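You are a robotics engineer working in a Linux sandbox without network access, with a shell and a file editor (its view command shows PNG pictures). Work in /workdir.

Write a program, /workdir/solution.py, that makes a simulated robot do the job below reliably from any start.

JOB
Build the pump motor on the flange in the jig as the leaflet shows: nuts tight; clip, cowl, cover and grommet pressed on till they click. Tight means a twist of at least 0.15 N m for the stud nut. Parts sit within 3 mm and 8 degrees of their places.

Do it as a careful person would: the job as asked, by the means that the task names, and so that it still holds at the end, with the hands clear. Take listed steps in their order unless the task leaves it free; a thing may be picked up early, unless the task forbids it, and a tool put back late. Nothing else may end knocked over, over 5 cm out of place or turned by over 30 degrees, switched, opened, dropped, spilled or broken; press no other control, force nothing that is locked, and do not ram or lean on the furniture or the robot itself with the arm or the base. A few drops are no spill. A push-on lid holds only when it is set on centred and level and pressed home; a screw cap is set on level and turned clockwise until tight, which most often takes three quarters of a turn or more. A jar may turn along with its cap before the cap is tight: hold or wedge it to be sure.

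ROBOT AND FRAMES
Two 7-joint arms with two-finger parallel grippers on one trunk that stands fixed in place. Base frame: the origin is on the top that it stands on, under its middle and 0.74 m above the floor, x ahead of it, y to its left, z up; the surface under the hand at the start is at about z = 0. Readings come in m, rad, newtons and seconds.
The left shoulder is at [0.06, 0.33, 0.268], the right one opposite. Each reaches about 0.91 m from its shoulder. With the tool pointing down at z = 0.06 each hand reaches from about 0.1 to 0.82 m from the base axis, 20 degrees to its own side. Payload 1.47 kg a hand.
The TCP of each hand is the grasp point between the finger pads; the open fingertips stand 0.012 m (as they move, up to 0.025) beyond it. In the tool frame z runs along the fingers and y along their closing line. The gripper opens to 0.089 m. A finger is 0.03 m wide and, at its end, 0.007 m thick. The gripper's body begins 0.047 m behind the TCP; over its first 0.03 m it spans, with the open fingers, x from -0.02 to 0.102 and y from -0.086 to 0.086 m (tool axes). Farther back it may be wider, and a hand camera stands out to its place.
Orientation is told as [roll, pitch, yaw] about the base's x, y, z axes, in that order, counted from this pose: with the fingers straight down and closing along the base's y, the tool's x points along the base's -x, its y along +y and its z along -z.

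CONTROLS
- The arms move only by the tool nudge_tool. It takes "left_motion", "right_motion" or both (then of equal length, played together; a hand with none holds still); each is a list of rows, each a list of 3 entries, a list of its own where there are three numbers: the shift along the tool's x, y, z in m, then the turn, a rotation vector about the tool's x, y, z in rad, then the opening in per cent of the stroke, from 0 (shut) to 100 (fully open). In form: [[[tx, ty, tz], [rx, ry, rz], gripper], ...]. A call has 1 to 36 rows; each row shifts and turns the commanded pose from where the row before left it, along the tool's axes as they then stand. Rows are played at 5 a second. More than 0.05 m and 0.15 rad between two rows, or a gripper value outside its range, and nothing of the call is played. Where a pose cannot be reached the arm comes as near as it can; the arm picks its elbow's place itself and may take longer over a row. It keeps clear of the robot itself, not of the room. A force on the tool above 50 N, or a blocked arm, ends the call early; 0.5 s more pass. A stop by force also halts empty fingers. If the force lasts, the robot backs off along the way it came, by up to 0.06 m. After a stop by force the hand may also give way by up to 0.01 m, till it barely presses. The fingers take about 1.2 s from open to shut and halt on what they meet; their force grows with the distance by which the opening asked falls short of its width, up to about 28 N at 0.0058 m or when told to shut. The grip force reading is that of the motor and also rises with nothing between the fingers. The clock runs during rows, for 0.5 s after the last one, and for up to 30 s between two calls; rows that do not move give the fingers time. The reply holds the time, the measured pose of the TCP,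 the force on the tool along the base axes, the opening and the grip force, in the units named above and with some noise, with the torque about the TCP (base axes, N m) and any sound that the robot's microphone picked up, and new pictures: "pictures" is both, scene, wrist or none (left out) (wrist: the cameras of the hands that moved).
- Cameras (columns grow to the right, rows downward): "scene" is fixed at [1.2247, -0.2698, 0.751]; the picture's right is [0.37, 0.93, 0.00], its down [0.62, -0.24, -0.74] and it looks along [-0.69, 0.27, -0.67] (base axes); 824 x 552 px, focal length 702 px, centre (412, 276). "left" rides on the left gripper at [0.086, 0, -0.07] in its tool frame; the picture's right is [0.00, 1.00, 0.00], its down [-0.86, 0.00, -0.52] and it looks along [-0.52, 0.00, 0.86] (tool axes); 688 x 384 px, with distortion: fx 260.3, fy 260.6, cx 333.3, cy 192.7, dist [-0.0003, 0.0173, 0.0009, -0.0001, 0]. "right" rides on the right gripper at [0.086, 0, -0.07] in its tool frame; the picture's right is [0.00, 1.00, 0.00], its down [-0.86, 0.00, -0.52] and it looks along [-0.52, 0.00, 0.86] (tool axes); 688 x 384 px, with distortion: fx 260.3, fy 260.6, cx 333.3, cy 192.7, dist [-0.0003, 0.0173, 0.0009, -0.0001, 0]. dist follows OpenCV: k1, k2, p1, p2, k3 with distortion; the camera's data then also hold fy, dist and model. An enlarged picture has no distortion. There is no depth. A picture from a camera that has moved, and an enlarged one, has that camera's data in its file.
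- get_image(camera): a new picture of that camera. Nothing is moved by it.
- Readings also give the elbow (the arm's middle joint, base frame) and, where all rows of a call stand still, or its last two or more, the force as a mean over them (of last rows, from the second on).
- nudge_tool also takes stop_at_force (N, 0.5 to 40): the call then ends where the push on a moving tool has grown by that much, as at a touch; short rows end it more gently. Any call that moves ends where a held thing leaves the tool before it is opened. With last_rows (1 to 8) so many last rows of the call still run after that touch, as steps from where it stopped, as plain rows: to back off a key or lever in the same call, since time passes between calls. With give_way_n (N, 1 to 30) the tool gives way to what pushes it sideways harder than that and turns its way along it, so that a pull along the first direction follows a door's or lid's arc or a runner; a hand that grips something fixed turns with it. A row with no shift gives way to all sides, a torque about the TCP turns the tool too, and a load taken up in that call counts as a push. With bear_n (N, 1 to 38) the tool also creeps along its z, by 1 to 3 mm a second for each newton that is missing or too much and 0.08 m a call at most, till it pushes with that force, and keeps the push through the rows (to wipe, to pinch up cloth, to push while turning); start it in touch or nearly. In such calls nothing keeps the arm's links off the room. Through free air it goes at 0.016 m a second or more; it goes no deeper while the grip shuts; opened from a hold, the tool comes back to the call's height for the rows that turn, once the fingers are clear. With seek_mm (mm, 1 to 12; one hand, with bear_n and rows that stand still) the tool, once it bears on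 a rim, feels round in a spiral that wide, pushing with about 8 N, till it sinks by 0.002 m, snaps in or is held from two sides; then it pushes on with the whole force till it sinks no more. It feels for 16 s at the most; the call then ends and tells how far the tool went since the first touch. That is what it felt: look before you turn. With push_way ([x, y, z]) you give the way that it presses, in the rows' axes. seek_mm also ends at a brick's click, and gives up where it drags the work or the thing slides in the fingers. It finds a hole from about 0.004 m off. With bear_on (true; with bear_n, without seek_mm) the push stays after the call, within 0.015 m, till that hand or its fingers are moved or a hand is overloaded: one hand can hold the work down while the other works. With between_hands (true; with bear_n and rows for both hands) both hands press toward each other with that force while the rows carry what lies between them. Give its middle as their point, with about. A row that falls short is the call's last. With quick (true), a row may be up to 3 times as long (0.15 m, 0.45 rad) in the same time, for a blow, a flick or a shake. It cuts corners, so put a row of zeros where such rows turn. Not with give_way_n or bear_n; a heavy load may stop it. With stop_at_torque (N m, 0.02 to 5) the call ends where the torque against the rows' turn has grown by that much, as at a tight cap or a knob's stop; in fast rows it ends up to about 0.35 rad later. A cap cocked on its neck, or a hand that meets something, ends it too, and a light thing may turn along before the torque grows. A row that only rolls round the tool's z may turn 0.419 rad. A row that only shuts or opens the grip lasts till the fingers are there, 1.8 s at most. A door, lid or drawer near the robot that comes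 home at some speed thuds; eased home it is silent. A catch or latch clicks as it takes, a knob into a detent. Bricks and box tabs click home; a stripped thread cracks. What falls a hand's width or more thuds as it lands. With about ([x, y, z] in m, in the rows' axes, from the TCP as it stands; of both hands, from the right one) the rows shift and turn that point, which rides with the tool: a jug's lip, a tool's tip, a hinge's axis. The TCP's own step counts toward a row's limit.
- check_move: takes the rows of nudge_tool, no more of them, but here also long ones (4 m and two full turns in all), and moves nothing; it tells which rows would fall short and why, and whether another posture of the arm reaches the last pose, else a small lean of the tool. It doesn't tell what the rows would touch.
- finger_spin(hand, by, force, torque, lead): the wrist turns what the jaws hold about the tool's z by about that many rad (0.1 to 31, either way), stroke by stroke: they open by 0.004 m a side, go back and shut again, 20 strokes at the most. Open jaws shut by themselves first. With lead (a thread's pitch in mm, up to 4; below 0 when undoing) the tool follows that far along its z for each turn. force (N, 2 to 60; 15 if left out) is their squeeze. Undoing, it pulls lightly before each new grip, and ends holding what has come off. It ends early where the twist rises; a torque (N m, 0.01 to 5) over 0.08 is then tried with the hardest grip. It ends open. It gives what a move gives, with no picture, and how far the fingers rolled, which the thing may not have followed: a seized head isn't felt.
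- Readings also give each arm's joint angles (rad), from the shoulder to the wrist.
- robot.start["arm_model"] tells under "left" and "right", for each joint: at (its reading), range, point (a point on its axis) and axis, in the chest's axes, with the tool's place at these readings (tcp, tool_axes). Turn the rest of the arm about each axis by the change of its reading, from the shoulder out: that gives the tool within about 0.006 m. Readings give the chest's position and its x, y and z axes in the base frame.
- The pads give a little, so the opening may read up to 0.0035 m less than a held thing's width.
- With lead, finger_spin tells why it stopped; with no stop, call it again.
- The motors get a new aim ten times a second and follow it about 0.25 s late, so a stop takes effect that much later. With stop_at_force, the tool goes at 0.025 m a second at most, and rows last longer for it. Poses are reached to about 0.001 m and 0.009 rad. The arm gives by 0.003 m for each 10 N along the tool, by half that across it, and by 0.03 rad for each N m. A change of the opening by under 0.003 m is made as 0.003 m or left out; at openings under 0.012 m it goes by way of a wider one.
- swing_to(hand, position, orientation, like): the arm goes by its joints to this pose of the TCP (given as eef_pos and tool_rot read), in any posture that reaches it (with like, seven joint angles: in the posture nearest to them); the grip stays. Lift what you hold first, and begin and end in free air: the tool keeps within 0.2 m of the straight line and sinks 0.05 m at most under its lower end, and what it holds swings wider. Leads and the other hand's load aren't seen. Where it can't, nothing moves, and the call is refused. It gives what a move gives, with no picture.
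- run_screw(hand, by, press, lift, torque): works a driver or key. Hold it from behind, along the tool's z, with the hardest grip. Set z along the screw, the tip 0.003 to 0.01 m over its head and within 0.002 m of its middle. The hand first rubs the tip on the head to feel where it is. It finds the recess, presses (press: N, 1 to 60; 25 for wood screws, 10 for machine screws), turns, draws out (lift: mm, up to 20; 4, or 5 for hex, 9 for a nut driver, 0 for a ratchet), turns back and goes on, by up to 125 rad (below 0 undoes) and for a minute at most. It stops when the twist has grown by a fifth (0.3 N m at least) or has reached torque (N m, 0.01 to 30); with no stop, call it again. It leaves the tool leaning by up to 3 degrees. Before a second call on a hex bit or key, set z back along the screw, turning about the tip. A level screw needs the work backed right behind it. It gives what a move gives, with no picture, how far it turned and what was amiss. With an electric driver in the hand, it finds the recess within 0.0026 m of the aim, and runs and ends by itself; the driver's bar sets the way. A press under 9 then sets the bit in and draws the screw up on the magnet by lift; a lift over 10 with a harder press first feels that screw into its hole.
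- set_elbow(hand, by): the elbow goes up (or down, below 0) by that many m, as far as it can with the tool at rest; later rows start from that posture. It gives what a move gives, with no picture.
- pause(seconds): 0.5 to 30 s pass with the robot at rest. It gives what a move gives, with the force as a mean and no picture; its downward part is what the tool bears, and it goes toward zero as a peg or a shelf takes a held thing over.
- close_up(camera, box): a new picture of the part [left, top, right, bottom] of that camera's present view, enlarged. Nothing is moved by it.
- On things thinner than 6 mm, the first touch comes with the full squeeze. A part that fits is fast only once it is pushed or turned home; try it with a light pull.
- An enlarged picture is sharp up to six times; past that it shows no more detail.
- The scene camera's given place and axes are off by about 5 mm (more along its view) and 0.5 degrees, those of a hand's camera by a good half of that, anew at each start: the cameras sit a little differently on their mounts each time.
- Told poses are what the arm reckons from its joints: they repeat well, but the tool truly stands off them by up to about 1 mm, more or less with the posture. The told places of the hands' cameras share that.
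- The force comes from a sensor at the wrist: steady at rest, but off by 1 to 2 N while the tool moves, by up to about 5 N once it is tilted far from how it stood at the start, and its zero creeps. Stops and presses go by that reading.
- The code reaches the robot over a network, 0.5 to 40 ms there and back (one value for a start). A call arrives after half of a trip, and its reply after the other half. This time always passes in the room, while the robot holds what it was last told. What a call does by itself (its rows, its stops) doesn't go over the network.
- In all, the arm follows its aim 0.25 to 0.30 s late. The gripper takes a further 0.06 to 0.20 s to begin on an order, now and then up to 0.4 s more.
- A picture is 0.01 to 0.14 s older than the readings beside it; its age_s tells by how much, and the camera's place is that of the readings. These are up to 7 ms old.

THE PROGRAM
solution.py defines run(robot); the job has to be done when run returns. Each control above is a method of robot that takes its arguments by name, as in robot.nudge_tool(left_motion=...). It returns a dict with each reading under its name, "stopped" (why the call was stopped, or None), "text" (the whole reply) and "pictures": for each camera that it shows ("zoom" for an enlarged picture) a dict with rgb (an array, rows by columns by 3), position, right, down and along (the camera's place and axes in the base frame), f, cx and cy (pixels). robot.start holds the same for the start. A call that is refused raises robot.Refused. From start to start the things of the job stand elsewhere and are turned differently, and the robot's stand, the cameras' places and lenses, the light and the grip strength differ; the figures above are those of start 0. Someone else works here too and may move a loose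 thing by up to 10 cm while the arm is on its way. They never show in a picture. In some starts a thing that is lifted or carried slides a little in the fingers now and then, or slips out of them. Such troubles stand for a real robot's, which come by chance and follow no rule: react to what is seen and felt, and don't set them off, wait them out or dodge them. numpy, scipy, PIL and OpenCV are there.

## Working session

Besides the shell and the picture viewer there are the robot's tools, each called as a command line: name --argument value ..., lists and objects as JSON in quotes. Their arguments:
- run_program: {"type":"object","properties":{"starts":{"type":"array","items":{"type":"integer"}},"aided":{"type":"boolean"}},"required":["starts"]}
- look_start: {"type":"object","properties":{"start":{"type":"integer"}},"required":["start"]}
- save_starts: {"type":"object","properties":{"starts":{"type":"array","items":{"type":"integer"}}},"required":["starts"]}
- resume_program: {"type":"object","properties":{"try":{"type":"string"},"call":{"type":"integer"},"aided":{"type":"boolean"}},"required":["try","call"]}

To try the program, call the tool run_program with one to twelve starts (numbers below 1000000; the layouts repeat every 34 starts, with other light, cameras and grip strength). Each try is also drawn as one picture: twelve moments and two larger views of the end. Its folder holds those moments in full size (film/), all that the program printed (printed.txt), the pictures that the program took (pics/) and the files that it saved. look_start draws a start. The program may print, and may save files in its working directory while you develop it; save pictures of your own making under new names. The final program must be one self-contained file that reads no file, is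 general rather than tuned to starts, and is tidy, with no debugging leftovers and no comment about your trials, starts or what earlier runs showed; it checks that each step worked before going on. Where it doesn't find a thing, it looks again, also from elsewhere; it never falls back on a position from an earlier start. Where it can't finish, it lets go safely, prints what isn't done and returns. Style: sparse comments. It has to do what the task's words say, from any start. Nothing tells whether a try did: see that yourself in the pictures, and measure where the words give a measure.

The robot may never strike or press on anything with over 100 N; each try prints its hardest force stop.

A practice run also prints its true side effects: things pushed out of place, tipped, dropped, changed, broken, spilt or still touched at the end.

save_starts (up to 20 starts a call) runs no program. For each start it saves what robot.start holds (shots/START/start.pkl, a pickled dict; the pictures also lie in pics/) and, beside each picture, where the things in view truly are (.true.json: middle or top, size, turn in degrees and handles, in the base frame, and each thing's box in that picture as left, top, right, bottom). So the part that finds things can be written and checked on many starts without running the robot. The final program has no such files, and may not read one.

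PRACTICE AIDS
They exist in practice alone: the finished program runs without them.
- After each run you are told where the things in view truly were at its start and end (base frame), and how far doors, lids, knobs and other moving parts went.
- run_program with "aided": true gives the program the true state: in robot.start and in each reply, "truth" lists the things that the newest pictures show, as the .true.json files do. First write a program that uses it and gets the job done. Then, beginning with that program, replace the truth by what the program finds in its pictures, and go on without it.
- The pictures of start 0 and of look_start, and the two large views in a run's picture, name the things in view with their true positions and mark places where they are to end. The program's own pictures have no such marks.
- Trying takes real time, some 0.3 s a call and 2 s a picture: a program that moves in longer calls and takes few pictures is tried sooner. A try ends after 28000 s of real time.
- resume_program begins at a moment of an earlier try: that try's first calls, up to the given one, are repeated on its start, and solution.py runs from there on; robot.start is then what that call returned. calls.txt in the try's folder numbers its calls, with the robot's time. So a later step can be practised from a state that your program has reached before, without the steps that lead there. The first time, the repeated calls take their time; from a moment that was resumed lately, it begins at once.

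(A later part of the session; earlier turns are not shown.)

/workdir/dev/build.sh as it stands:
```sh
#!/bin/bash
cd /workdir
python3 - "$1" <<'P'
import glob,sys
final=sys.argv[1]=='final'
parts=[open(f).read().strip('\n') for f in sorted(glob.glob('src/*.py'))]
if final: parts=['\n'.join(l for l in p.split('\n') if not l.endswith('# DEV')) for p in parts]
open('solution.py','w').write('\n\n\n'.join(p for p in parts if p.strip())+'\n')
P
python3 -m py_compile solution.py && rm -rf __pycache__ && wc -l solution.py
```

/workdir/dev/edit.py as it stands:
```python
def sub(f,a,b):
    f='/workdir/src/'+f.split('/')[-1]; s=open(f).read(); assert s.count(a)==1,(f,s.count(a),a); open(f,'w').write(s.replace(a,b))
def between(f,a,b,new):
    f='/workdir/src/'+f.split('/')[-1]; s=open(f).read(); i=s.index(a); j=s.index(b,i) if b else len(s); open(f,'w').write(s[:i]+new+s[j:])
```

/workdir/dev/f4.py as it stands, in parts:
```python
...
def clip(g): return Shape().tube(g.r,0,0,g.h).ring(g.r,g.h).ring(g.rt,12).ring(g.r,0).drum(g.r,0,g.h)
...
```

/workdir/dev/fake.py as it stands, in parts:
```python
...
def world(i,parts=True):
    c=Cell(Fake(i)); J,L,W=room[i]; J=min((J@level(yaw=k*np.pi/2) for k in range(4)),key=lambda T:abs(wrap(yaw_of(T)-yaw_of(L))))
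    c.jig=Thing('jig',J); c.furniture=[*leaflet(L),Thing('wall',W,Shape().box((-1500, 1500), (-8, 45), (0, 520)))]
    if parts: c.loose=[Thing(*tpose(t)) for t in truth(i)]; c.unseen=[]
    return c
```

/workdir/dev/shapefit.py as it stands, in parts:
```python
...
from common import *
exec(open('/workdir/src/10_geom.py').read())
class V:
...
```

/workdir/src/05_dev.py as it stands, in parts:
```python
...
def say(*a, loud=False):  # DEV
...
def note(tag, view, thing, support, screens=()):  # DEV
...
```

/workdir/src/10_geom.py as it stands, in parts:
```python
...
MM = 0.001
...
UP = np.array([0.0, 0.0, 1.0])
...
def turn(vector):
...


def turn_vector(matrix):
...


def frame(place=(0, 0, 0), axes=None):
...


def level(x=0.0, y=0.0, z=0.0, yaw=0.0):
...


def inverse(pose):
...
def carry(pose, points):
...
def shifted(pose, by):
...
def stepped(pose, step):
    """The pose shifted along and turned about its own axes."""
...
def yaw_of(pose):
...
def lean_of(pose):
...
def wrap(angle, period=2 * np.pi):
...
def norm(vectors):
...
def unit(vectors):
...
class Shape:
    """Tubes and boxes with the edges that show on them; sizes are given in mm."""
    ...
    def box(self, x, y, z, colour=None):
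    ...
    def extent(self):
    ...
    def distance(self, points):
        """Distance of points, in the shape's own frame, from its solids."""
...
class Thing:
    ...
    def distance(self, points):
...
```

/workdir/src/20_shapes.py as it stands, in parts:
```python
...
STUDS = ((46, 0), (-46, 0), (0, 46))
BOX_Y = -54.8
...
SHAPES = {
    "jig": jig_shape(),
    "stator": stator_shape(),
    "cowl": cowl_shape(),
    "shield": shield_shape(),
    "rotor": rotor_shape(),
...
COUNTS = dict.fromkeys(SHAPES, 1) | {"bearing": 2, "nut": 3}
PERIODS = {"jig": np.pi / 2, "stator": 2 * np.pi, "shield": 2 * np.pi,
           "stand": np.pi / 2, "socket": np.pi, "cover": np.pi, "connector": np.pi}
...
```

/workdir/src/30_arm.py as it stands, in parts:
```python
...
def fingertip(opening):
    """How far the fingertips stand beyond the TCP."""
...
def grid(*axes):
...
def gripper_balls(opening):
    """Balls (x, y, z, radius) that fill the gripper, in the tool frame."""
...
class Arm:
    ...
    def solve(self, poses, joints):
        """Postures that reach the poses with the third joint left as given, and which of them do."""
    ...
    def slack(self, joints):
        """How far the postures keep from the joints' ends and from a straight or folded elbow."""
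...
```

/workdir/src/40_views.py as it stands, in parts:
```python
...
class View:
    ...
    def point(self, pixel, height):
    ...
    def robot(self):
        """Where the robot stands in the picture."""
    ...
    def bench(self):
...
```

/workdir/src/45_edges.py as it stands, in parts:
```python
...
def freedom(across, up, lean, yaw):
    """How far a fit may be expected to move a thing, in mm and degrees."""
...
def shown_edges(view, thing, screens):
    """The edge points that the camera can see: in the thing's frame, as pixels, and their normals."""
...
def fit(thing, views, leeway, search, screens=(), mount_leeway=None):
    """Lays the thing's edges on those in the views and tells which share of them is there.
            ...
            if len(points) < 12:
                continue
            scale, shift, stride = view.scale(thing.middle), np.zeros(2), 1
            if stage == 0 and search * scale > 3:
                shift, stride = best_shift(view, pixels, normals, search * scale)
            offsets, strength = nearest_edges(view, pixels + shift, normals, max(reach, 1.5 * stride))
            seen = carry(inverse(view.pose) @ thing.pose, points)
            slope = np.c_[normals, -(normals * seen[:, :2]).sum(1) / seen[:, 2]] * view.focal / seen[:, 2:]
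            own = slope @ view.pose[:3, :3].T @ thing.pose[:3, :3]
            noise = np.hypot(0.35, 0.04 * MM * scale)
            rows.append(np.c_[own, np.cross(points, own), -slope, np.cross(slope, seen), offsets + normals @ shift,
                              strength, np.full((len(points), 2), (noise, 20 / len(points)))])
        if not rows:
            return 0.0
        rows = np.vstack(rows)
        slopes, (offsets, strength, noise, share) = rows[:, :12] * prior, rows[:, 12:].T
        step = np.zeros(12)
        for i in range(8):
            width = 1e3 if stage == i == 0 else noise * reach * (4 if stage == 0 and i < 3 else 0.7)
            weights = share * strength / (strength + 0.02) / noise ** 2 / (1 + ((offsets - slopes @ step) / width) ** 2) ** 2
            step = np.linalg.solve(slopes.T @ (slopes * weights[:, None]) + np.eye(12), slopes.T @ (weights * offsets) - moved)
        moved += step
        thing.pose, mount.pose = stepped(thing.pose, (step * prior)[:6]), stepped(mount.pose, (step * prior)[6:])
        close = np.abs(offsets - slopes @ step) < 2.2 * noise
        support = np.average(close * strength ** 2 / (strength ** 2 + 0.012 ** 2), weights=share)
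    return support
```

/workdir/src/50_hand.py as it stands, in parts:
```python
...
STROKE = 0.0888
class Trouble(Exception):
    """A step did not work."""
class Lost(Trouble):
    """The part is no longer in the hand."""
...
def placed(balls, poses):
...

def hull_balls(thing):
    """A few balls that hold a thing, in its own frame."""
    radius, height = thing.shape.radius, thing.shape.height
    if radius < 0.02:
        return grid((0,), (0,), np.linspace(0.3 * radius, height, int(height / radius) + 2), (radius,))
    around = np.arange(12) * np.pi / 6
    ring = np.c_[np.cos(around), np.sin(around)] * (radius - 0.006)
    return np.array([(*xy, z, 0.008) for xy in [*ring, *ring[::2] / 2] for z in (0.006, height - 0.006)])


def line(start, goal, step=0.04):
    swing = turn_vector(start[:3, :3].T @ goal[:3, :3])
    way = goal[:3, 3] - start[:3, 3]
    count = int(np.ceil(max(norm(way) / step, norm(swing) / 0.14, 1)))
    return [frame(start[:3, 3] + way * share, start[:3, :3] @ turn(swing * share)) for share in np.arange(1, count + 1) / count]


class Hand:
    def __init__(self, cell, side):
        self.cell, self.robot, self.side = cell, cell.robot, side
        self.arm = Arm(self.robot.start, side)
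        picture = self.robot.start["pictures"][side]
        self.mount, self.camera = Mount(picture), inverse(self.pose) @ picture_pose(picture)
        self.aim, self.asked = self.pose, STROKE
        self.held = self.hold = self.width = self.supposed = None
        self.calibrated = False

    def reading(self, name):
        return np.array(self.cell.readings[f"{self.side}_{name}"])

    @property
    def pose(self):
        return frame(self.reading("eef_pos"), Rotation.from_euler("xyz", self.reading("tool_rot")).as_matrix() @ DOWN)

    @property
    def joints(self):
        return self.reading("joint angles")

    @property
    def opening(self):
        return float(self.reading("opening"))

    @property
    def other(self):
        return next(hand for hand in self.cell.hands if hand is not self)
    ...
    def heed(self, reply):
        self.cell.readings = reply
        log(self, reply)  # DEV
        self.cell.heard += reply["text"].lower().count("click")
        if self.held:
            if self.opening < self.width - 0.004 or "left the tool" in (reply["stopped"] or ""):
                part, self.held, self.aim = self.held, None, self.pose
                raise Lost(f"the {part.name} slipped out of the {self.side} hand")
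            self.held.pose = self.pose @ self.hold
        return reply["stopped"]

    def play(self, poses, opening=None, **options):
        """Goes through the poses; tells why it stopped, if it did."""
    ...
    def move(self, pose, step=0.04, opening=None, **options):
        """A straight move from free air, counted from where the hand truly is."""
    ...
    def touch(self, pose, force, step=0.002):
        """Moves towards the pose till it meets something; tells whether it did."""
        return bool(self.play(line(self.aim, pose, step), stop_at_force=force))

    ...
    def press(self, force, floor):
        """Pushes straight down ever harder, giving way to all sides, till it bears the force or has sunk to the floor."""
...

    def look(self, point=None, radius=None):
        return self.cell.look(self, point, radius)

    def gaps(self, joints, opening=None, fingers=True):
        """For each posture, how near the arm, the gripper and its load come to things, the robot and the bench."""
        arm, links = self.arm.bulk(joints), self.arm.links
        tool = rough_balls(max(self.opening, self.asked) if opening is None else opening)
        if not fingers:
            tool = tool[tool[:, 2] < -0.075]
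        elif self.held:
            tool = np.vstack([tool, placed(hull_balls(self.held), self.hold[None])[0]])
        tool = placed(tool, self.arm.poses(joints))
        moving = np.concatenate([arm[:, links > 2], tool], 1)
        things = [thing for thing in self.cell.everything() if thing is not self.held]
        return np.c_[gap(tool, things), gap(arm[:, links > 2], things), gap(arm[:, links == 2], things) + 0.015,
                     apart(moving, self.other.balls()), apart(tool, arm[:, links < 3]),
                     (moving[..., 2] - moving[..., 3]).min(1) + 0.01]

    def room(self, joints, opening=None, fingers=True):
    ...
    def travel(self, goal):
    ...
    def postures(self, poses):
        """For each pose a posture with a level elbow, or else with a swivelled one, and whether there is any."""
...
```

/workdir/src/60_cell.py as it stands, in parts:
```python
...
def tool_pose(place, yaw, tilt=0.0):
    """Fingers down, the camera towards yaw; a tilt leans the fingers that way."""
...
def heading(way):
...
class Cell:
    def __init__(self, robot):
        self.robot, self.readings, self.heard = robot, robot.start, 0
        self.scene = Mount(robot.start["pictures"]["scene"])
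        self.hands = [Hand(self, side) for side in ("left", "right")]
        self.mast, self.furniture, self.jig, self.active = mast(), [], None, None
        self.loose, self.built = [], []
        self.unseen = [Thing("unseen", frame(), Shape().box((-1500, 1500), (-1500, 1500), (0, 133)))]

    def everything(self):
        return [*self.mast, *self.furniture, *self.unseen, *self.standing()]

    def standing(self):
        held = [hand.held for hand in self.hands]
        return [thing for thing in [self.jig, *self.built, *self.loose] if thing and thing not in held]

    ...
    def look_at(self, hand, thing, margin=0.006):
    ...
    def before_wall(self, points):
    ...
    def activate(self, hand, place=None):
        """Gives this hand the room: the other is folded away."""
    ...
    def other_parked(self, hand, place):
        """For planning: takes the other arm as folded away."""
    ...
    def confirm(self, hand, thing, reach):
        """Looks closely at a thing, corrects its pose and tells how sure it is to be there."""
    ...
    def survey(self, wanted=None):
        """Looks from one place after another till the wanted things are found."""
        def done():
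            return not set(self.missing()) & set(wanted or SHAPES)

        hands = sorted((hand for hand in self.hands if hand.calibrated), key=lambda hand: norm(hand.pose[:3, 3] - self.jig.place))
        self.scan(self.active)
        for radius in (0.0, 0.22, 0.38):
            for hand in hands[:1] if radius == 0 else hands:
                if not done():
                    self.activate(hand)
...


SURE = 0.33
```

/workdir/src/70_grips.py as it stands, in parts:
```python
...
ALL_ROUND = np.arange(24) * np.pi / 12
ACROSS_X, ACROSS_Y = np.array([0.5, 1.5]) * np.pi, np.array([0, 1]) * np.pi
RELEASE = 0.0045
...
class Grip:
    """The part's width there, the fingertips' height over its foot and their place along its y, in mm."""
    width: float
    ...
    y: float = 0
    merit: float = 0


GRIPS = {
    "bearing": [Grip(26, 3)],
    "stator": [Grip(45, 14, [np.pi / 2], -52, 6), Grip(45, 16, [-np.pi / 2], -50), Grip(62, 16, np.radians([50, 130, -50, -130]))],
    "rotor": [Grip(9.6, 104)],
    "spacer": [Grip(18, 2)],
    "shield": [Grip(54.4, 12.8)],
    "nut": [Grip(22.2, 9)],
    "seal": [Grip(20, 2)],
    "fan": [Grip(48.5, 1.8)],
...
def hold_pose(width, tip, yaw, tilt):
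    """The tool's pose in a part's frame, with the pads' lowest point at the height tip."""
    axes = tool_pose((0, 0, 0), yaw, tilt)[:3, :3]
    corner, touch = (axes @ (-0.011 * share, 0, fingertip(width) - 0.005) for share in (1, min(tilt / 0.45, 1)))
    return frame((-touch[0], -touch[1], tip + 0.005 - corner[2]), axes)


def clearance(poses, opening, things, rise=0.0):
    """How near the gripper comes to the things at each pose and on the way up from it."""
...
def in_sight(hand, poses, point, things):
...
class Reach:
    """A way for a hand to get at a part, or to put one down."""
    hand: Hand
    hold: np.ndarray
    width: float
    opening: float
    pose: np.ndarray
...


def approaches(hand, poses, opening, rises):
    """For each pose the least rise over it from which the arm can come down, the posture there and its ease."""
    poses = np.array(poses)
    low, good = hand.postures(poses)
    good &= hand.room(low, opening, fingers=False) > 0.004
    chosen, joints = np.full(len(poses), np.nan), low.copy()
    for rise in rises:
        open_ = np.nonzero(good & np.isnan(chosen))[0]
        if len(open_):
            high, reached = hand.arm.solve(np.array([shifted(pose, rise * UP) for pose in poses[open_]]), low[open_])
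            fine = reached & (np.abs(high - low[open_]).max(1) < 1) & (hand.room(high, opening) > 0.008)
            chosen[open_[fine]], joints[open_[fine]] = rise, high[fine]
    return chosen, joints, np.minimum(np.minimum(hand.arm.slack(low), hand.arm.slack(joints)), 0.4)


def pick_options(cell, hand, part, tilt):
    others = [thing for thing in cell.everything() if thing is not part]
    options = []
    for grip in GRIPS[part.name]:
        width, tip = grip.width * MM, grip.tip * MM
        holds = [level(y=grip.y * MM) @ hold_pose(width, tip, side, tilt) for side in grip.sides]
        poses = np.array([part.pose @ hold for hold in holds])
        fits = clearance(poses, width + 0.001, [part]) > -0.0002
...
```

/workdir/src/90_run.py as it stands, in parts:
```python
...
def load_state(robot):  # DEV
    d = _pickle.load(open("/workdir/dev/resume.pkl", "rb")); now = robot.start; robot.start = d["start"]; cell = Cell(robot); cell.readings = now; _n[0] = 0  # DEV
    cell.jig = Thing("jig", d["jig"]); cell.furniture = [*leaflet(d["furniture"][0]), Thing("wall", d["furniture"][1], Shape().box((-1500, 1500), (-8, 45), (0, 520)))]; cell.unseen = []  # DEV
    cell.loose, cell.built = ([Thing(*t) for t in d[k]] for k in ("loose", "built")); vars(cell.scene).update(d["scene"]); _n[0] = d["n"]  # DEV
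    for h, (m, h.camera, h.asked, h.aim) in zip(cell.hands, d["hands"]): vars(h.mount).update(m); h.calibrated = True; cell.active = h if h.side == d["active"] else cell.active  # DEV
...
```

```bash
cd /workdir && cp -r src dev/src_v1 && python3 - <<'E'
import sys; sys.path.insert(0,'dev')
from edit import *
# ---- hand
between('50_hand.py','    @property\n    def load(self):','    def look(self, point=None','''    def press(self, force, floor, steady=False):
        """Pushes down ever harder, giving way to all sides, till it bears the force, has sunk to the floor or hears a click."""
        give, place, heard, stalled = self.arm.give(self.joints), self.pose[:3, 3], self.cell.heard, 0
        for _ in range(40):
            push, twist = self.load[:3], self.load[5]
            stalled += push[2] > force - 1.5
            easy = steady or norm(push[:2]) < 1 + 0.1 * force and abs(twist) < 0.04
            if stalled > (1 if easy else 3) or self.pose[2, 3] < floor or self.cell.heard > heard:
                break
            way = give @ (push - min(max(push[2], 0) + 7, force) * UP) + 0.6 * steady * (place - self.pose[:3, 3]) * (1, 1, 0)
            way[2] = max(way[2], floor - self.pose[2, 3] - 0.004)
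            self.play([frame(self.aim[:3, 3] + way, turn(np.clip(0.08 * twist, -0.02, 0.02) * UP) @ self.aim[:3, :3])])

    def ease(self):
        """Takes the push off."""
        self.play(line(self.aim, frame(self.pose[:3, 3], self.aim[:3, :3]), 0.008))

    def spin(self, by, torque, lead):
        stopped = self.heed(self.robot.finger_spin(hand=self.side, by=by, force=15, torque=torque, lead=lead))
        self.aim, self.asked = self.pose, self.opening
        return stopped or ""

''')
sub('50_hand.py','''    @property
    def other(self):''','''    @property
    def load(self):
        """Force and torque on the tool, counted from those at the last touch's beginning."""
        return np.r_[self.reading("ft_force"), self.reading("wrist_torque")] - self.tare

    @property
    def other(self):''')
sub('50_hand.py','self.aim, self.asked = self.pose, STROKE\n','self.aim, self.asked, self.tare = self.pose, STROKE, np.zeros(6)\n')
sub('50_hand.py','''        return bool(self.play(line(self.aim, pose, step), stop_at_force=force))''','''        self.tare = self.tare + self.load
        return bool(self.play(line(self.aim, pose, step), stop_at_force=force))''')
sub('50_hand.py','''            if self.opening < self.width - 0.004 or "left the tool" in (reply["stopped"] or ""):''','''            if self.opening < max(self.width - 0.004, self.asked + 0.0005) or "left the tool" in (reply["stopped"] or ""):''')
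sub('50_hand.py','''                raise Lost(f"the {part.name}''','''                self.cell.forget(part, fallen=True)
                raise Lost(f"the {part.name}''')
sub('50_hand.py','''(moving[..., 2] - moving[..., 3]).min(1) + 0.01]''','''(moving[..., 2] - moving[..., 3]).min(1) + 0.01 - self.cell.clutter * fingers]''')
sub('50_hand.py','''to things, the robot and the bench."""''','''to things, the robot and the clutter."""''')
sub('50_hand.py','''            tool = np.vstack([tool, placed(hull_balls(self.held), self.hold[None])[0]])
''','''            tool = np.vstack([tool, placed(hull_balls(self.held), self.hold[None])[0]])
''')
between('50_hand.py','def hull_balls(thing):','def line(','''def hull_balls(thing):
    """A few balls that hold a thing, in its own frame."""
    radius, height = thing.shape.radius, thing.shape.height
    if radius < 0.02:
        return grid((0,), (0,), np.linspace(0.8 * radius, height, int(height / radius) + 2), (radius,))
    around = np.arange(12) * np.pi / 6
    ring = np.c_[np.cos(around), np.sin(around)] * (radius - 0.006)
    return np.array([(*xy, z, 0.008) for xy in [*ring, *ring[::2] / 2] for z in (0.006, height - 0.006)])


''')
# ---- cell
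sub('60_cell.py','''        self.loose, self.built = [], []
        self.unseen = [Thing("unseen", frame(), Shape().box((-1500, 1500), (-1500, 1500), (0, 133)))]

    def everything(self):
        return [*self.mast, *self.furniture, *self.unseen, *self.standing()]
''','''        self.loose, self.built, self.fallen = [], [], set()

    def everything(self):
        return [*self.mast, *self.furniture, *self.standing()]

    @property
    def clutter(self):
        """The height of the tallest loose thing, seen or not: the hands travel above it."""
        used = [thing.name for thing in [self.jig, *self.built, *(hand.held for hand in self.hands)] if thing]
        return max(shape.height for name, shape in SHAPES.items() if used.count(name) < COUNTS[name])

    def forget(self, thing, fallen=False):
        self.loose = [other for other in self.loose if other is not thing]
        if fallen:
            self.fallen.add(thing.name)
''')
# ---- fit about the base's axes
sub('45_edges.py','''            own = slope @ view.pose[:3, :3].T @ thing.pose[:3, :3]
''','''            own, levers = slope @ view.pose[:3, :3].T, points @ thing.pose[:3, :3].T
''')
sub('45_edges.py','np.cross(points, own)','np.cross(levers, own)')
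sub('45_edges.py','''        thing.pose, mount.pose = stepped(thing.pose, (step * prior)[:6]), stepped(mount.pose, (step * prior)[6:])
''','''        shift, swing, seat = np.split(step * prior, (3, 6))
        thing.pose, mount.pose = frame(thing.place + shift, turn(swing) @ thing.pose[:3, :3]), stepped(mount.pose, seat)
''')
# ---- grips
between('70_grips.py','def approaches(','def pick_options','''def approaches(hand, poses, opening, rises):
    """For each pose the least of its rises from which the arm can come down, the posture there and its ease."""
    poses, rises = np.array(poses), np.broadcast_to(rises, (len(poses), np.shape(rises)[-1]))
    low, good = hand.postures(poses)
    good[good] = hand.room(low[good], opening, fingers=False) > 0.004
    chosen, joints = np.full(len(poses), np.nan), low.copy()
    for rise in rises.T:
        left = np.nonzero(good & np.isnan(chosen))[0]
        if len(left):
            high, reached = hand.arm.solve(np.array([shifted(poses[i], rise[i] * UP) for i in left]), low[left])
            fine = reached & (np.abs(high - low[left]).max(1) < 1) & (hand.room(high, opening) > 0.012)
            chosen[left[fine]], joints[left[fine]] = rise[left[fine]], high[fine]
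    return chosen, joints, np.minimum(np.minimum(hand.arm.slack(low), hand.arm.slack(joints)), 0.4)


def lowest(poses, opening):
    """The height of the gripper's lowest point at each pose."""
    balls = placed(gripper_balls(opening), np.array(poses))
    return (balls[..., 2] - balls[..., 3]).min(1)


''')
between('70_grips.py','def pick_options',None,'''def pick_options(cell, hand, part, grip, holds):
    """Those of the holds with which the hand can take the part where it is."""
    others, width = [thing for thing in cell.everything() if thing is not part], grip.width * MM
    poses = np.array([part.pose @ hold for hold in holds])
    untried, options = clearance(poses, width + 0.001, [part]) > -0.0002, []
    for spare in (0.012, 0.006):
        least = max(cell.clutter, part.top) + 0.02 - lowest(poses, width + spare)
        rises, joints, ease = approaches(hand, poses, width + spare, least[:, None] + (0, 0.03, 0.07, 0.12))
        for i in np.nonzero(untried & np.isfinite(rises))[0]:
            free = clearance(poses[[i]], width + spare, others, rises[i])[0]
            if free > 0.002 and clearance(poses[[i]], width + spare, [part], rises[i])[0] > 0.0015:
                seen = in_sight(hand, [shifted(poses[i], 0.03 * UP)], part.middle, others)[0]
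                merit = min(free, 0.012) / 0.006 + 2 * ease[i] + 3 * seen - 8 * (rises[i] - least[i]) + 100 * spare + grip.merit
                options.append(Reach(hand, holds[i], grip, width + spare, poses[i], rises[i], joints[i], merit))
                untried[i] = False
    return options


def upright_holds(grip, tilt):
    return [level(y=grip.y * MM) @ hold_pose(grip.width * MM, grip.tip * MM, side, tilt) for side in grip.sides]


def free_spots(cell, hand, part):
    """Places on the bench with room all round and within easy reach, the best first."""
    spots = grid(np.arange(0.2, 0.66, 0.025), np.arange(-0.325, 0.33, 0.025), (0,))
    spots = spots[cell.before_wall(spots)]
    free = np.min([thing.distance(spots + 0.01 * UP) for thing in cell.everything() if thing is not part], 0) - part.shape.radius
    stretch = np.abs(norm((spots - hand.arm.shoulder)[:, :2]) - 0.45)
    merit = np.minimum(free, 0.07) / 0.015 - norm((spots - part.place)[:, :2]) / 0.15 - (stretch / 0.12) ** 2
    chosen = []
    for spot in spots[free > 0.02][np.argsort(-merit[free > 0.02])]:
        if len(chosen) < 8 and all(norm(spot - other) > 0.06 for other in chosen):
            chosen.append(spot)
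    return chosen


def rest_option(cell, hand, part, grip, hold, resting):
    """A way to set the part, held so, down on a free spot; resting is its pose over that spot."""
    others, opening = [thing for thing in cell.everything() if thing is not part], grip.width * MM + 0.012
    for spot in free_spots(cell, hand, part):
        poses = np.array([level(*spot, yaw) @ resting @ hold for yaw in ALL_ROUND[::2]])
        rises, joints, ease = approaches(hand, poses, opening, cell.clutter + np.array([0.02, 0.05, 0.1]))
        options = []
        for i in np.nonzero(np.isfinite(rises))[0]:
            free = clearance(poses[[i]], opening, others, rises[i])[0]
            if free > 0.006:
                merit = min(free, 0.03) / 0.015 + 4 * ease[i] - 0.5 * np.abs(joints[i] - hand.joints).max()
                options.append(Reach(hand, hold, grip, opening, poses[i], rises[i], joints[i], merit))
        if options:
            return best(options)
    return None
''')
sub('70_grips.py','''    hold: np.ndarray
    width: float
''','''    hold: np.ndarray
    grip: Grip
''')
sub('70_grips.py','''def approaches(''','''def best(options):
    return max(options, key=lambda option: option.merit, default=None)


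def approaches(''')
sub('70_grips.py','''"""The part's width there, the fingertips' height over its foot and their place along its y, in mm."""''','''"""The part's width there, the fingertips' height over its foot, their place along its y and the opening asked, in mm."""''')
sub('70_grips.py','''    merit: float = 0


GRIPS''','''    merit: float = 0
    shut: float = 0


GRIPS''')
sub('70_grips.py','"seal": [Grip(20, 2)]','"seal": [Grip(20, 2, shut=16.5)]')
sub('70_grips.py','''Grip(45, 16, [-np.pi / 2], -50), Grip(62, 16, np.radians([50, 130, -50, -130]))]''','''Grip(45, 16, [-np.pi / 2], -50, 3), Grip(62, 49.5, ACROSS_Y, merit=1),
               Grip(62, 16, np.radians([50, 130, -50, -130]))]''')
sub('10_geom.py','''    @property
    def size(self):''','''    @property
    def top(self):
        return carry(self.pose, grid(*self.shape.extent.T))[:, 2].max()

    @property
    def size(self):''')
E
cat > src/80_job.py <<'E'
# ---------------------------------------------------------------- handling parts

TILTS = (0, 0.26, 0.52, 0.78, 0.95)


class Handler:
    """Takes parts up, keeps an eye on them and sets them down."""

    def __init__(self, cell):
        self.cell, self.taken = cell, None

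    def take(self, reach, part):
        cell, hand, grip = self.cell, reach.hand, reach.grip
        cell.activate(hand, part.place)
        hand.grip(reach.opening)
        hand.travel(reach.joints)
        for over in (None, 0.008):
            if over:
                pose = part.pose @ reach.hold
                hand.move(shifted(pose, (part.top + over - lowest([pose], reach.opening)[0]) * UP))
            if cell.confirm(hand, part, 0.003 if over else 0.007) < SURE:
                cell.forget(part)
                raise Trouble(f"the {part.name} is not where it was")
        pose = part.pose @ reach.hold
        hand.move(shifted(pose, (hand.pose[2, 3] - pose[2, 3]) * UP))
        if hand.move(pose, stop_at_force=8):
            cell.forget(part)
            raise Trouble(f"something is in the way at the {part.name}")
        hand.grip(grip.shut * MM)
        if not max(grip.width - 4, grip.shut + 0.5) < hand.opening / MM < grip.width + 2:
            hand.grip(reach.opening)
            cell.forget(part)
            raise Trouble(f"the fingers missed the {part.name}")
        hand.held, hand.hold, hand.width, self.taken = part, inverse(hand.pose) @ part.pose, hand.opening, reach
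        self.regard(hand, lifted=False)
        hand.rise(0.012, 0.003)
        hand.rise(0.008)
        self.regard(hand)
        hand.rise(max(cell.clutter + 0.018 - part.place[2], 0.002), 0.015)

    def regard(self, hand, lifted=True):
        """Measures how the part sits in the hand, and objects if it has slid too far."""
        part, things = hand.held, self.cell.standing()
        view = self.cell.look_at(hand, part, 0.008)
        leeway = freedom(1, 1, 1.2, 1) if lifted else freedom(1, 0.1, 0.01, 2)
        pads = hand.pose @ frame((0, 0, fingertip(hand.width) - 0.004))
        slid = [shifted(part.pose, -slide * UP) for slide in (0.003, 0.006, 0.009, 0.012)]
        swung = [pads @ frame(axes=turn((0, angle, 0))) @ inverse(pads) @ part.pose for angle in np.outer((0.1, 0.2, 0.35, 0.5), (1, -1)).ravel()]
        support, pose = 0, part.pose
        for trials in ([part.pose], slid, swung)[:1 + 2 * lifted]:
            for trial in [Thing(part.name, each) for each in trials if support < 0.62]:
                score = fit(trial, [view], leeway, 0.003, things)
                if score > support + 0.03:
                    support, pose = score, trial.pose
        before = part.pose  # DEV
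        if support > 0.42:
            part.pose, hand.hold = pose, inverse(hand.pose) @ pose
        off = hand.hold @ self.taken.hold
        slide, swing = norm(carry(off, (0, 0, fingertip(hand.width))) - (0, 0, fingertip(hand.width))), lean_of(self.taken.hold @ hand.hold)
        note("held", view, part, support, things)  # DEV
        say("  held", part.name, round(support, 2), (part.place - before[:3, 3]) @ hand.pose[:3, :3] / MM, np.degrees(turn_vector(part.pose[:3, :3] @ before[:3, :3].T) @ hand.pose[:3, :3]), "slide", slide / MM, "swing", np.degrees(swing))  # DEV
        if support <= 0.42 or lifted and (slide > 0.004 or swing > 0.09):
            raise Trouble(f"the {part.name} has shifted in the fingers")

    def carry_to(self, reach):
        """Keeps the part low over the bench for as long as it can."""
        hand, goal = reach.hand, shifted(reach.pose, reach.rise * UP)
        way = (hand.pose[:3, 3] - self.cell.jig.place) * (1, 1, 0)
        if goal[2, 3] > hand.pose[2, 3] + 0.04 and norm(way) > 0.22:
            stops = [frame((self.cell.jig.place + out * unit(way)) * (1, 1, 0) + hand.pose[2, 3] * UP, goal[:3, :3]) for out in (0.15, 0.18)]
            joints, good = hand.arm.solve(np.array(stops), reach.joints)
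            for stop in joints[good & (hand.room(joints) > 0.015)][:1]:
                hand.travel(stop)
        hand.travel(reach.joints)

    def let_go(self, hand, opening):
        part, hand.held = hand.held, None
        hand.play([hand.aim] * 2, min(hand.width + 0.004, opening))
        if opening > hand.asked + 0.003:
            hand.grip(opening)
        hand.rise(max(part.top + 0.008 - lowest([hand.pose], opening)[0], 0.003), 0.012)

    def set_down(self, hand, resting=None):
        """Puts the held part on a free spot, and leaves it to be looked at again."""
        cell, part, taken = self.cell, hand.held, self.taken
        hold = inverse(hand.hold) if resting is not None else taken.hold
        resting = frame() if resting is None else resting
        reach = rest_option(cell, hand, part, taken.grip, hold, resting)
        if not reach:
            raise Trouble(f"there is no room to put the {part.name} down")
        say("set down", part.name, reach.pose[:3, 3] / MM)  # DEV
        hand.travel(reach.joints)
        hand.move(shifted(reach.pose, 0.016 * UP), 0.02)
        if hand.touch(shifted(reach.pose, -0.001 * UP), 4):
            hand.press(6, reach.pose[2, 3] + 0.001)
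            hand.ease()
        self.let_go(hand, reach.opening)
        part.pose = level(*part.place[:2], 0, yaw_of(part.pose))
        self.withdraw(hand)

    def withdraw(self, hand):
        """Rises straight up, clear of all that stands near."""
        near = [thing.top for thing in self.cell.standing() if thing is not hand.held and norm((thing.middle - hand.pose[:3, 3])[:2]) < thing.shape.radius + 0.03]
        bottom = min(lowest([hand.pose], hand.opening)[0], hand.held.place[2] if hand.held else 1)
        rise = max([self.cell.clutter, *near]) + 0.018 - bottom
        if rise > 0.002:
            hand.rise(rise, 0.015)

    def move_nearer(self, part):
        """Brings a part that no hand can take straight to the jig to where one can."""
        cell = self.cell
        for tilt in TILTS:
            for hand in cell.ready():
                with cell.other_parked(hand, part.place):
                    options = [option for grip in GRIPS[part.name] for option in pick_options(cell, hand, part, grip, upright_holds(grip, tilt))]
                    reach = next((option for option in sorted(options, key=lambda option: -option.merit)[:4]
                                  if rest_option(cell, hand, part, option.grip, option.hold, frame())), None)
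                if reach:
                    say("move nearer", part.name, hand.side, tilt, reach.grip.width, reach.grip.tip)  # DEV
                    self.take(reach, part)
                    return self.set_down(hand, frame())
        cell.forget(part)
        raise Trouble(f"no hand can get at the {part.name}")


# ---------------------------------------------------------------- the job

PITCH = 1.0
TIGHT = 0.25


@dataclass
class Step:
    """Heights are those of the part's foot over the bench, in mm."""
    name: str
    seat: float
    entry: float
    on: str = "jig"
    at: tuple = (0, 0)
    clicks: bool = False
    drop: int = 0
    span: float = 0
    push: float = 12


STEPS = [
    Step("bearing", 42, 46, drop=3),
    Step("stator", 42, 99.5, span=55, push=0),
    Step("rotor", 12.5, 102, "stator"),
    Step("bearing", 96, 145, "rotor", drop=5, span=12.5),
    Step("spacer", 104, 145, "rotor", drop=2, span=12.5),
    Step("shield", 96, 145, span=20),
    *[Step("nut", 108, 123.5, at=at, push=0) for at in STUDS],
    Step("seal", 116, 145, "rotor", drop=1, span=12.5),
    Step("fan", 124, 145, "rotor", drop=1, span=12.5),
    Step("clip", 136, 145, "rotor", clicks=True),
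    Step("cowl", 108, 148, clicks=True, span=36),
    Step("connector", 62, 90, "stator", (12, BOX_Y), drop=14),
    Step("capacitor", 62, 90, "stator", (-9.5, BOX_Y), drop=14),
    Step("cover", 80, 92, "stator", (0, BOX_Y), True),
    Step("grommet", 100, 110, "cover", (0, BOX_Y), True),
]


def turns_of(name):
    """The turns about its own axis that leave a part as it was."""
    return np.arange(0, 6.28, PERIODS[name]) if name in PERIODS else ALL_ROUND


class Builder(Handler):
    def seat(self, step, height=None):
        return self.cell.jig.pose @ level(*np.array([*step.at, step.seat if height is None else height]) * MM)

    def height(self, point):
        return (point[2] - self.cell.jig.place[2]) / MM

    def mate(self, step):
        return next(thing for thing in [*self.cell.built, self.cell.jig] if thing.name == step.on)

    # ------------------------------------------------------------ planning

    def seat_options(self, hand, step, grip, holds, opening, drops):
        """Ways to come straight down to these poses in the frame of the seated part."""
        cell = self.cell
        things = [thing for thing in cell.everything() if thing is not hand.held]
        least = max(step.entry * MM, *(thing.top for thing in [cell.jig, *cell.built])) + 0.022 - step.seat * MM
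        poses = [self.seat(step) @ hold for hold in holds]
        rises, joints, ease = approaches(hand, poses, opening, least + np.array([0, 0.015, 0.03]))
        options = []
        for i in np.nonzero(np.isfinite(rises))[0]:
            lifted = [shifted(poses[i], drop * MM * UP) for drop in range(drops + 1)]
            frees = clearance(lifted, opening, things)
            drop = np.argmax(frees > 0.0006)
            if frees[drop] > 0.0006:
                free = clearance([shifted(lifted[drop], 0.004 * UP)], opening, things, rises[i] - 0.004)[0]
                target = self.seat(step, min(step.entry, step.seat + 50) + 6)[:3, 3]
                seen = in_sight(hand, [shifted(poses[i], (step.entry - step.seat + 22) * MM * UP)], target, things)[0]
                merit = min(free, 0.006) / 0.002 + 4 * ease[i] + 2 * seen - 0.4 * drop
                if free > 0.0006:
                    options.append(Reach(hand, holds[i], grip, opening, lifted[drop], rises[i] - drop * MM, joints[i], merit))
        return options

    def place_option(self, hand, step, grip, hold):
        holds = [level(yaw=yaw) @ hold for yaw in turns_of(step.name)]
        options = self.seat_options(hand, step, grip, holds, grip.width * MM + RELEASE, step.drop)
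        for option in options:
            option.merit -= 0.2 * np.abs(option.joints - hand.joints).max()
        return best(options)

    def plan(self, step, part):
        """The best way to take the part that also lets the same hand put it in."""
        cell, period = self.cell, PERIODS.get(part.name, np.pi / 12)
        for tilt in TILTS[:3]:
            plans = []
            for hand in cell.ready():
                with cell.other_parked(hand, part.place):
                    for grip in [grip for grip in GRIPS[part.name] if grip.merit >= 0]:
                        places = {}
                        for option in pick_options(cell, hand, part, grip, upright_holds(grip, tilt)):
                            side = round(wrap(heading(option.hold[:2, 1]) + 0.01, period), 2)
                            if side not in places:
                                places[side] = self.place_option(hand, step, grip, option.hold)
                            if places[side]:
                                option.merit += places[side].merit + 1.5 * (hand is cell.active) - 0.1 * np.abs(option.joints - hand.joints).max()
                                plans.append(option)
            if plans:
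                return best(plans)
        return None

    # ------------------------------------------------------------ putting a part in

    def sight(self, hand, step):
        """Measures the work and the held part from the posture in which they are to meet."""
        cell, mate = self.cell, self.mate(step)
        things = [*cell.standing(), hand.held]
        view, jig = hand.look(cell.jig.place + 0.06 * UP, 0.075), Thing("jig", cell.jig.pose)
        support = fit(jig, [view], freedom(1, 0.7, 0.01, 0.3), 0.002, [thing for thing in things if thing is not cell.jig])
        note("jig", view, jig, support, things[1:])  # DEV
        say("  jig", support, (jig.place - cell.jig.place) / MM, np.degrees(yaw_of(jig.pose) - yaw_of(cell.jig.pose)))  # DEV
        if support > 0.5:
            change = jig.pose @ inverse(cell.jig.pose)
            for thing in [cell.jig, *cell.built]:
                thing.pose = change @ thing.pose
        if mate is not cell.jig:
            trial, screens = Thing(mate.name, mate.pose), [thing for thing in things if thing is not mate]
            if mate.name == "rotor":
                view = hand.look(carry(mate.pose, (0, 0, 0.125)), 0.02)
            if (shown_edges(view, trial, screens)[0][:, 2] > mate.shape.height - 0.002).sum() > 14:
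                support = fit(trial, [view], freedom(0.4, 0.2, 1 if mate.name == "rotor" else 0.05, 0.8), 0.003, screens)
                mate.pose = trial.pose if support > 0.45 else mate.pose
                note("mate", view, trial, support, screens)  # DEV
                say("  mate", mate.name, support, carry(inverse(cell.jig.pose) @ mate.pose, [(0, 0, 0), (0, 0, mate.shape.height)]).ravel() / MM, np.degrees(yaw_of(inverse(cell.jig.pose) @ mate.pose)))  # DEV
        self.regard(hand)

    def lower(self, hand, step, spin, release):
        """Feels for the way in and eases the part down; tells whether it is in."""
        part, mate = hand.held, self.mate(step)
        mouth = carry(mate.pose, (*np.array(step.at) * MM * (mate.name != "cover"), mate.shape.height))
        off = (mouth - self.seat(step)[:3, 3]) * (1, 1, 0)
        inside, keyed = max(step.entry - 2.5, release + 1.2), part.name in PERIODS
        probe, twist, misses, catches = np.zeros(3), 0.0, 0, 0

        def tool(height):
            share = np.clip((height - 50) / (step.entry - 50), 0, 1) if mate.name == "rotor" else 1
            return shifted(self.seat(step, height), off * share + probe) @ level(yaw=twist) @ spin @ inverse(hand.hold)

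        hand.move(tool(step.entry + 3), 0.01)
        while misses < 7:
            if hand.touch(tool(release), 5) and self.height(part.place) > release + 1:
                hand.press(step.push or 5, tool(release + 0.7)[2, 3])
                hand.ease()
            height = self.height(part.place)
            say("  lowered", carry(inverse(self.cell.jig.pose), part.place) / MM)  # DEV
            if height < inside:
                catches += 1
                if height < release + 4 or catches > 2 * keyed:
                    return True
                twist = yaw_of(inverse(self.seat(step) @ spin) @ part.pose) + 0.015 * (-1) ** catches
                hand.play(line(hand.aim, tool(height + 2), 0.002))
            else:
                misses += 1
                hand.rise(0.004)
                self.regard(hand)
                probe = 0.0016 * (misses > 1) * np.array([np.cos(1.26 * misses), np.sin(1.26 * misses), 0])
                hand.move(tool(step.entry + 3), 0.01)
        return False

    def insert(self, hand, step):
        """Brings the held part onto its seat, or into the way to it, and tells where it was let go."""
        cell, part = self.cell, hand.held
        reach = self.place_option(hand, step, self.taken.grip, inverse(hand.hold))
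        if not reach:
            raise Trouble(f"the {part.name} cannot be put in as it is held")
        spin = frame(axes=(reach.hold @ hand.hold)[:3, :3])
        release = self.height(carry(reach.pose, hand.hold[:3, 3]))
        say("insert", step.name, "release", release, "camera", np.degrees(heading((inverse(cell.jig.pose) @ reach.pose)[:2, 0])), "merit", reach.merit)  # DEV
        self.carry_to(reach)
        hand.move(self.seat(step, step.entry + 22) @ spin @ inverse(hand.hold), 0.02)
        self.sight(hand, step)
        try:
            if not self.lower(hand, step, spin, release):
                raise Trouble(f"the {part.name} does not go in")
        except Lost:
            if self.height(part.place) > step.entry:
                raise
            hand.held = part
        cell.look_at(hand, part, 0.02)  # DEV
        self.let_go(hand, reach.opening)
        cell.forget(part)
        part.pose = self.seat(step, self.height(part.place)) @ spin
        return part

    # ------------------------------------------------------------ pressing and screwing

    def come_over(self, hand, step, opening, tip):
        """Stands the hand upright over the seat and tells its pose with the fingertips at that height on the seated part."""
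        holds = [tool_pose((0, 0, tip + fingertip(opening)), yaw) for yaw in ALL_ROUND]
        options = self.seat_options(hand, step, None, holds, opening, 4)
        for option in options:
            option.merit -= 0.7 * np.abs(option.joints - hand.joints).max()
        reach = best(options)
        if not reach:
            raise Trouble(f"the hand cannot get over the {step.name}")
        if np.abs(reach.joints - hand.joints).max() > 0.01:
            self.withdraw(hand)
            hand.grip(opening)
            hand.travel(reach.joints)
        return self.seat(step) @ reach.hold

    def press_home(self, hand, step, part, heard):
        """Presses the part down with the fingertips and feels how deep it sits."""
        cell = self.cell
        cell.built.append(part)
        self.withdraw(hand)
        cell.built.pop()
        home = self.come_over(hand, step, step.span * MM, part.shape.height)
        hand.move(shifted(home, (self.height(part.place) - step.seat + 5) * MM * UP), 0.02)
        if hand.touch(shifted(home, -0.012 * UP), 4):
            first = hand.pose[2, 3]  # DEV
            hand.press(44, home[2, 3] + (-0.012 if step.clicks and cell.heard == heard else 0.001), steady=True)
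            hand.press(min(hand.load[2] + 8, 44), home[2, 3] - 0.012, steady=True)
            say("  pressed", step.name, (np.array([first, hand.pose[2, 3]]) - home[2, 3]) / MM + step.seat, "force", hand.load[2], "clicks", cell.heard - heard)  # DEV
        over = hand.pose[2, 3] - home[2, 3]
        hand.ease()
        part.pose = self.seat(step, step.seat + over / MM) @ level(yaw=yaw_of(inverse(cell.jig.pose) @ part.pose))
        hand.rise(0.025, 0.012)
        hand.grip(0.04)  # DEV
        trial = Thing(part.name, part.pose); view = cell.look_at(hand, trial); support = fit(trial, [view], freedom(0.5, 2, 0.3, 1), 0.004, cell.standing())  # DEV
        note("seated", view, trial, support, cell.standing()); say("SEATED", step.name, support, carry(inverse(cell.jig.pose), trial.place) / MM, step.seat)  # DEV
        return abs(over) < 0.0018 and (cell.heard > heard or not step.clicks)

    def gauge(self, hand, step, part):
        """Sees how high a nut stands on its stud."""
        view = hand.look(self.seat(step, step.seat + 12)[:3, 3], 0.028)
        trials = [Thing("nut", self.seat(step, height)) for height in np.arange(step.seat - 1, step.entry, 2)]
        screens = [thing for thing in self.cell.standing() if thing is not part]
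        scores = [fit(trial, [view], freedom(0.4, 2, 0.1, 0.01), 0, screens) for trial in trials]
        part.pose = trials[int(np.argmax(scores))].pose
        note("gauge", view, part, max(scores))  # DEV
        say("  gauge", max(scores), carry(inverse(self.cell.jig.pose), part.place) / MM)  # DEV
        if max(scores) < 0.5:
            raise Trouble("a nut is not on its stud")
        return self.height(part.place)

    def screw(self, hand, step, part, tight):
        """Runs a nut down to just above the shield, or till it is tight."""
        self.cell.built.remove(part)
        home = self.come_over(hand, step, 0.033, 0.009)
        self.cell.built.append(part)
        hand.move(shifted(home, 0.024 * UP), 0.02)
        stopped = ""
        for _ in range(8):
            left = self.gauge(hand, step, part) - step.seat
            if "twist" in stopped and abs(left) < 2 or not tight and left < 0.9:
                return self.withdraw(hand)
            hand.move(frame(home[:3, 3] + max(left, 0) * MM * UP, tool_pose((0, 0, 0), heading(hand.pose[:2, 0]))[:3, :3]), stop_at_force=8)
            stopped = hand.spin(31 if tight else min(31, 2 * np.pi * (left - 0.4) / PITCH), TIGHT, PITCH)
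            if hand.opening < 0.025:
                hand.grip(0.033)
        raise Trouble("a nut does not get tight")

    def fasten(self, hand, step, part):
        """The first nut waits for the one opposite, or it would lever the shield up."""
        self.cell.built.append(part)
        self.withdraw(hand)
        self.screw(hand, step, part, step.at != STUDS[0])
        if step.at == STUDS[1]:
            first = next(each for each in STEPS if each.at == STUDS[0])
            self.screw(hand, first, self.cell.built[-2], True)

    # ------------------------------------------------------------ one step of the leaflet

    def attempt(self, step):
        cell, heard = self.cell, self.cell.heard
        if not any(part.name == step.name for part in cell.loose):
            cell.survey([step.name])
        parts = sorted((part for part in cell.loose if part.name == step.name), key=lambda part: norm(part.place - cell.jig.place))
        if not parts:
            raise Trouble(f"the {step.name} is nowhere to be seen")
        part, reach = next(((part, reach) for part in parts if (reach := self.plan(step, part))), (parts[0], None))
        if not reach:
            self.move_nearer(part)
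            return False
        hand = reach.hand
        say("take", step.name, hand.side, "tilt", np.degrees(np.pi - lean_of(reach.pose)), reach.grip.width, reach.merit, reach.rise)  # DEV
        self.take(reach, part)
        self.insert(hand, step)
        if step.name == "nut":
            self.fasten(hand, step, part)
        else:
            home = self.press_home(hand, step, part, heard)
            if not home: say("NOT HOME", step.name, loud=True)  # DEV
            cell.built.append(part)
            self.withdraw(hand)
        return True

    def recover(self):
        hand = self.cell.active
        self.withdraw(hand)
        if hand.held:
            self.set_down(hand)
        hand.grip(0.05)

    def do(self, step):
        trouble = None
        for _ in range(8):
            try:
                if trouble:
                    self.recover()
                    trouble = None
                if self.attempt(step):
                    return
            except Trouble as error:
                trouble = error
                say("TROUBLE", trouble, loud=True)  # DEV
        raise trouble or Trouble(f"the {step.name} cannot be brought to the jig")
E
python3 - <<'E'
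import sys; sys.path.insert(0,'/workdir/dev')
from edit import *
sub('60_cell.py','''    def standing(self):''','''    def ready(self):
        return [hand for hand in self.hands if hand.calibrated]

    def standing(self):''')
sub('60_cell.py','sorted((hand for hand in self.hands if hand.calibrated), key','sorted(self.ready(), key')
sub('90_run.py','        cell.unseen = []\n','')
sub('90_run.py','; cell.unseen = []','')
sub('70_grips.py','Grip(62, 49.5, ACROSS_Y, merit=1),\n               Grip(62, 16, np.radians([50, 130, -50, -130]))]','Grip(62, 49.5, ACROSS_Y, merit=-1),\n               Grip(62, 16, np.radians([50, 130, -50, -130]), merit=-3)]')
E
sed -i 's/; c.unseen=\[\]//' dev/fake.py
cat > dev/t7.py <<'E'
from fake import *
for i in map(int,sys.argv[1:]):
    c=world(i); b=Builder(c); out=[]; t=time.time()
    for h in c.hands: h.calibrated=True
    c.activate(c.hands[0]); c.activate(c.hands[1])
    for st in STEPS:
        ps=[p for p in c.loose if p.name==st.name]
        if not ps: out.append(st.name+':none'); c.built.append(Thing(st.name,b.seat(st))); continue
        r=next(((p,r) for p in ps if (r:=b.plan(st,p))),None); p=r[0] if r else ps[0]
        if not r:
            got=[]; b.take=lambda reach,part:got.append(reach); b.set_down=lambda *a:None
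            try: b.move_nearer(p); out.append(f'{st.name}:move{p.place[:2].round(2)} t%.0f w%.0f/%.0f'%(np.degrees(np.pi-lean_of(got[0].pose)),got[0].grip.width,got[0].grip.tip))
            except Trouble: out.append(f'{st.name}:NO{p.place[:2].round(2)}')
        else:
            tl=np.degrees(np.pi-lean_of(r[1].pose))
            if tl>1: out.append('%s t%.0f'%(st.name,tl))
            h=r[1].hand
            with c.other_parked(h,p.place):
                op,tip=(.033,.009) if st.name=='nut' else (st.span*MM,p.shape.height)
                c.forget(p)
                if not b.seat_options(h,st,None,[tool_pose((0,0,tip+fingertip(op)),y) for y in ALL_ROUND],op,4): out.append(st.name+':NOPRESS')
        c.forget(p); p.pose=b.seat(st); c.built.append(p)
    print(i,'%.0fs'%(time.time()-t),out,flush=True)
E
dev/build.sh; cd dev; (python3 t7.py 1 3 5 7 9 11 > /tmp/a.txt 2>&1 &) ; python3 t7.py 0 2 4 6 8 10; sleep 15; cat /tmp/a.txt
```

```text
1966 solution.py
0 16s ['seal t30', 'cowl:move[0.86 0.03] t45 w60/20', 'capacitor t15', 'cover t15', 'grommet:none']
2 15s ['seal t30', 'capacitor t15', 'grommet:none']
4 16s ['capacitor t15', 'grommet:none']
6 17s ['bearing t15', 'bearing:move[ 0.52 -0.04] t45 w26/3', 'clip t30', 'cowl:move[ 0.87 -0.03] t45 w60/20', 'connector t30', 'capacitor t15', 'grommet:none']
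8 15s ['capacitor t15', 'cover:move[ 0.17 -0.3 ] t45 w33/5', 'grommet:none']
10 15s ['clip:move[0.07 0.06] t45 w18/3', 'cowl t30', 'capacitor t15', 'cover t30', 'grommet:none']
1 16s ['stator t30', 'capacitor t15', 'grommet:none']
3 15s ['bearing t15', 'nut t15', 'capacitor t15', 'grommet:none']
5 16s ['stator:move[ 0.82 -0.28] t45 w45/16', 'seal t15', 'capacitor t30', 'grommet:none']
7 18s ['nut:NO[0.59 0.08]', 'seal t30', 'cowl t30', 'capacitor t15', 'cover:move[ 0.85 -0.07] t45 w51/5', 'grommet:none']
9 16s ['fan:move[0.89 0.1 ] t45 w48/2', 'capacitor t15', 'grommet:none']
11 15s ['connector t30', 'capacitor t15', 'grommet:none']
```

```bash
cd /workdir && python3 - <<'E'
import sys; sys.path.insert(0,'/workdir/dev')
from edit import *
sub('70_grips.py','for share in (1, min(tilt / 0.45, 1)))','for share in (np.sign(tilt), np.clip(tilt / 0.45, -1, 1)))')
sub('80_job.py','TILTS = (0, 0.26, 0.52, 0.78, 0.95)','TILTS = (0, 0.26, -0.26, 0.52, -0.5, 0.78, 0.95)')
sub('80_job.py','TILTS[:3]','TILTS[:4]')
E
dev/build.sh; cd dev; (python3 t7.py 12 13 14 15 16 > /tmp/a.txt 2>&1 &) ; python3 t7.py 7 6 17 18 19; sleep 10; cat /tmp/a.txt
```

```text
1966 solution.py
7 18s ['nut t15', 'seal t15', 'cowl t30', 'capacitor t15', 'cover:move[ 0.85 -0.07] t45 w51/5', 'grommet:none']
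6 17s ['bearing t15', 'bearing t15', 'clip t30', 'cowl:move[ 0.87 -0.03] t45 w60/20', 'connector t15', 'capacitor t15', 'grommet:none']
17 18s ['spacer:move[ 0.47 -0.22] t54 w18/2', 'nut:move[ 0.18 -0.32] t45 w22/9', 'seal t15', 'fan t15', 'capacitor t15', 'grommet:none']
18 16s ['fan:move[0.88 0.08] t45 w48/2', 'connector t15', 'capacitor t15', 'grommet:none']
19 15s ['cowl t15', 'capacitor t15', 'grommet:none']
12 18s ['bearing t15', 'stator:move[0.84 0.03] t45 w62/50', 'clip t15', 'capacitor t15', 'grommet:none']
13 17s ['rotor t30', 'spacer t15', 'nut t15', 'cowl t15', 'connector:NO[ 0.88 -0.27]', 'capacitor t15', 'grommet:none']
14 17s ['rotor:NO[0.08 0.02]', 'fan t15', 'connector t30', 'capacitor t15', 'grommet:none']
15 14s ['bearing t30', 'capacitor t15', 'grommet:none']
16 16s ['bearing:move[ 0.84 -0.04] t45 w26/3', 'clip t15', 'capacitor:move[ 0.92 -0.2 ] t45 w20/24', 'grommet:none']
```

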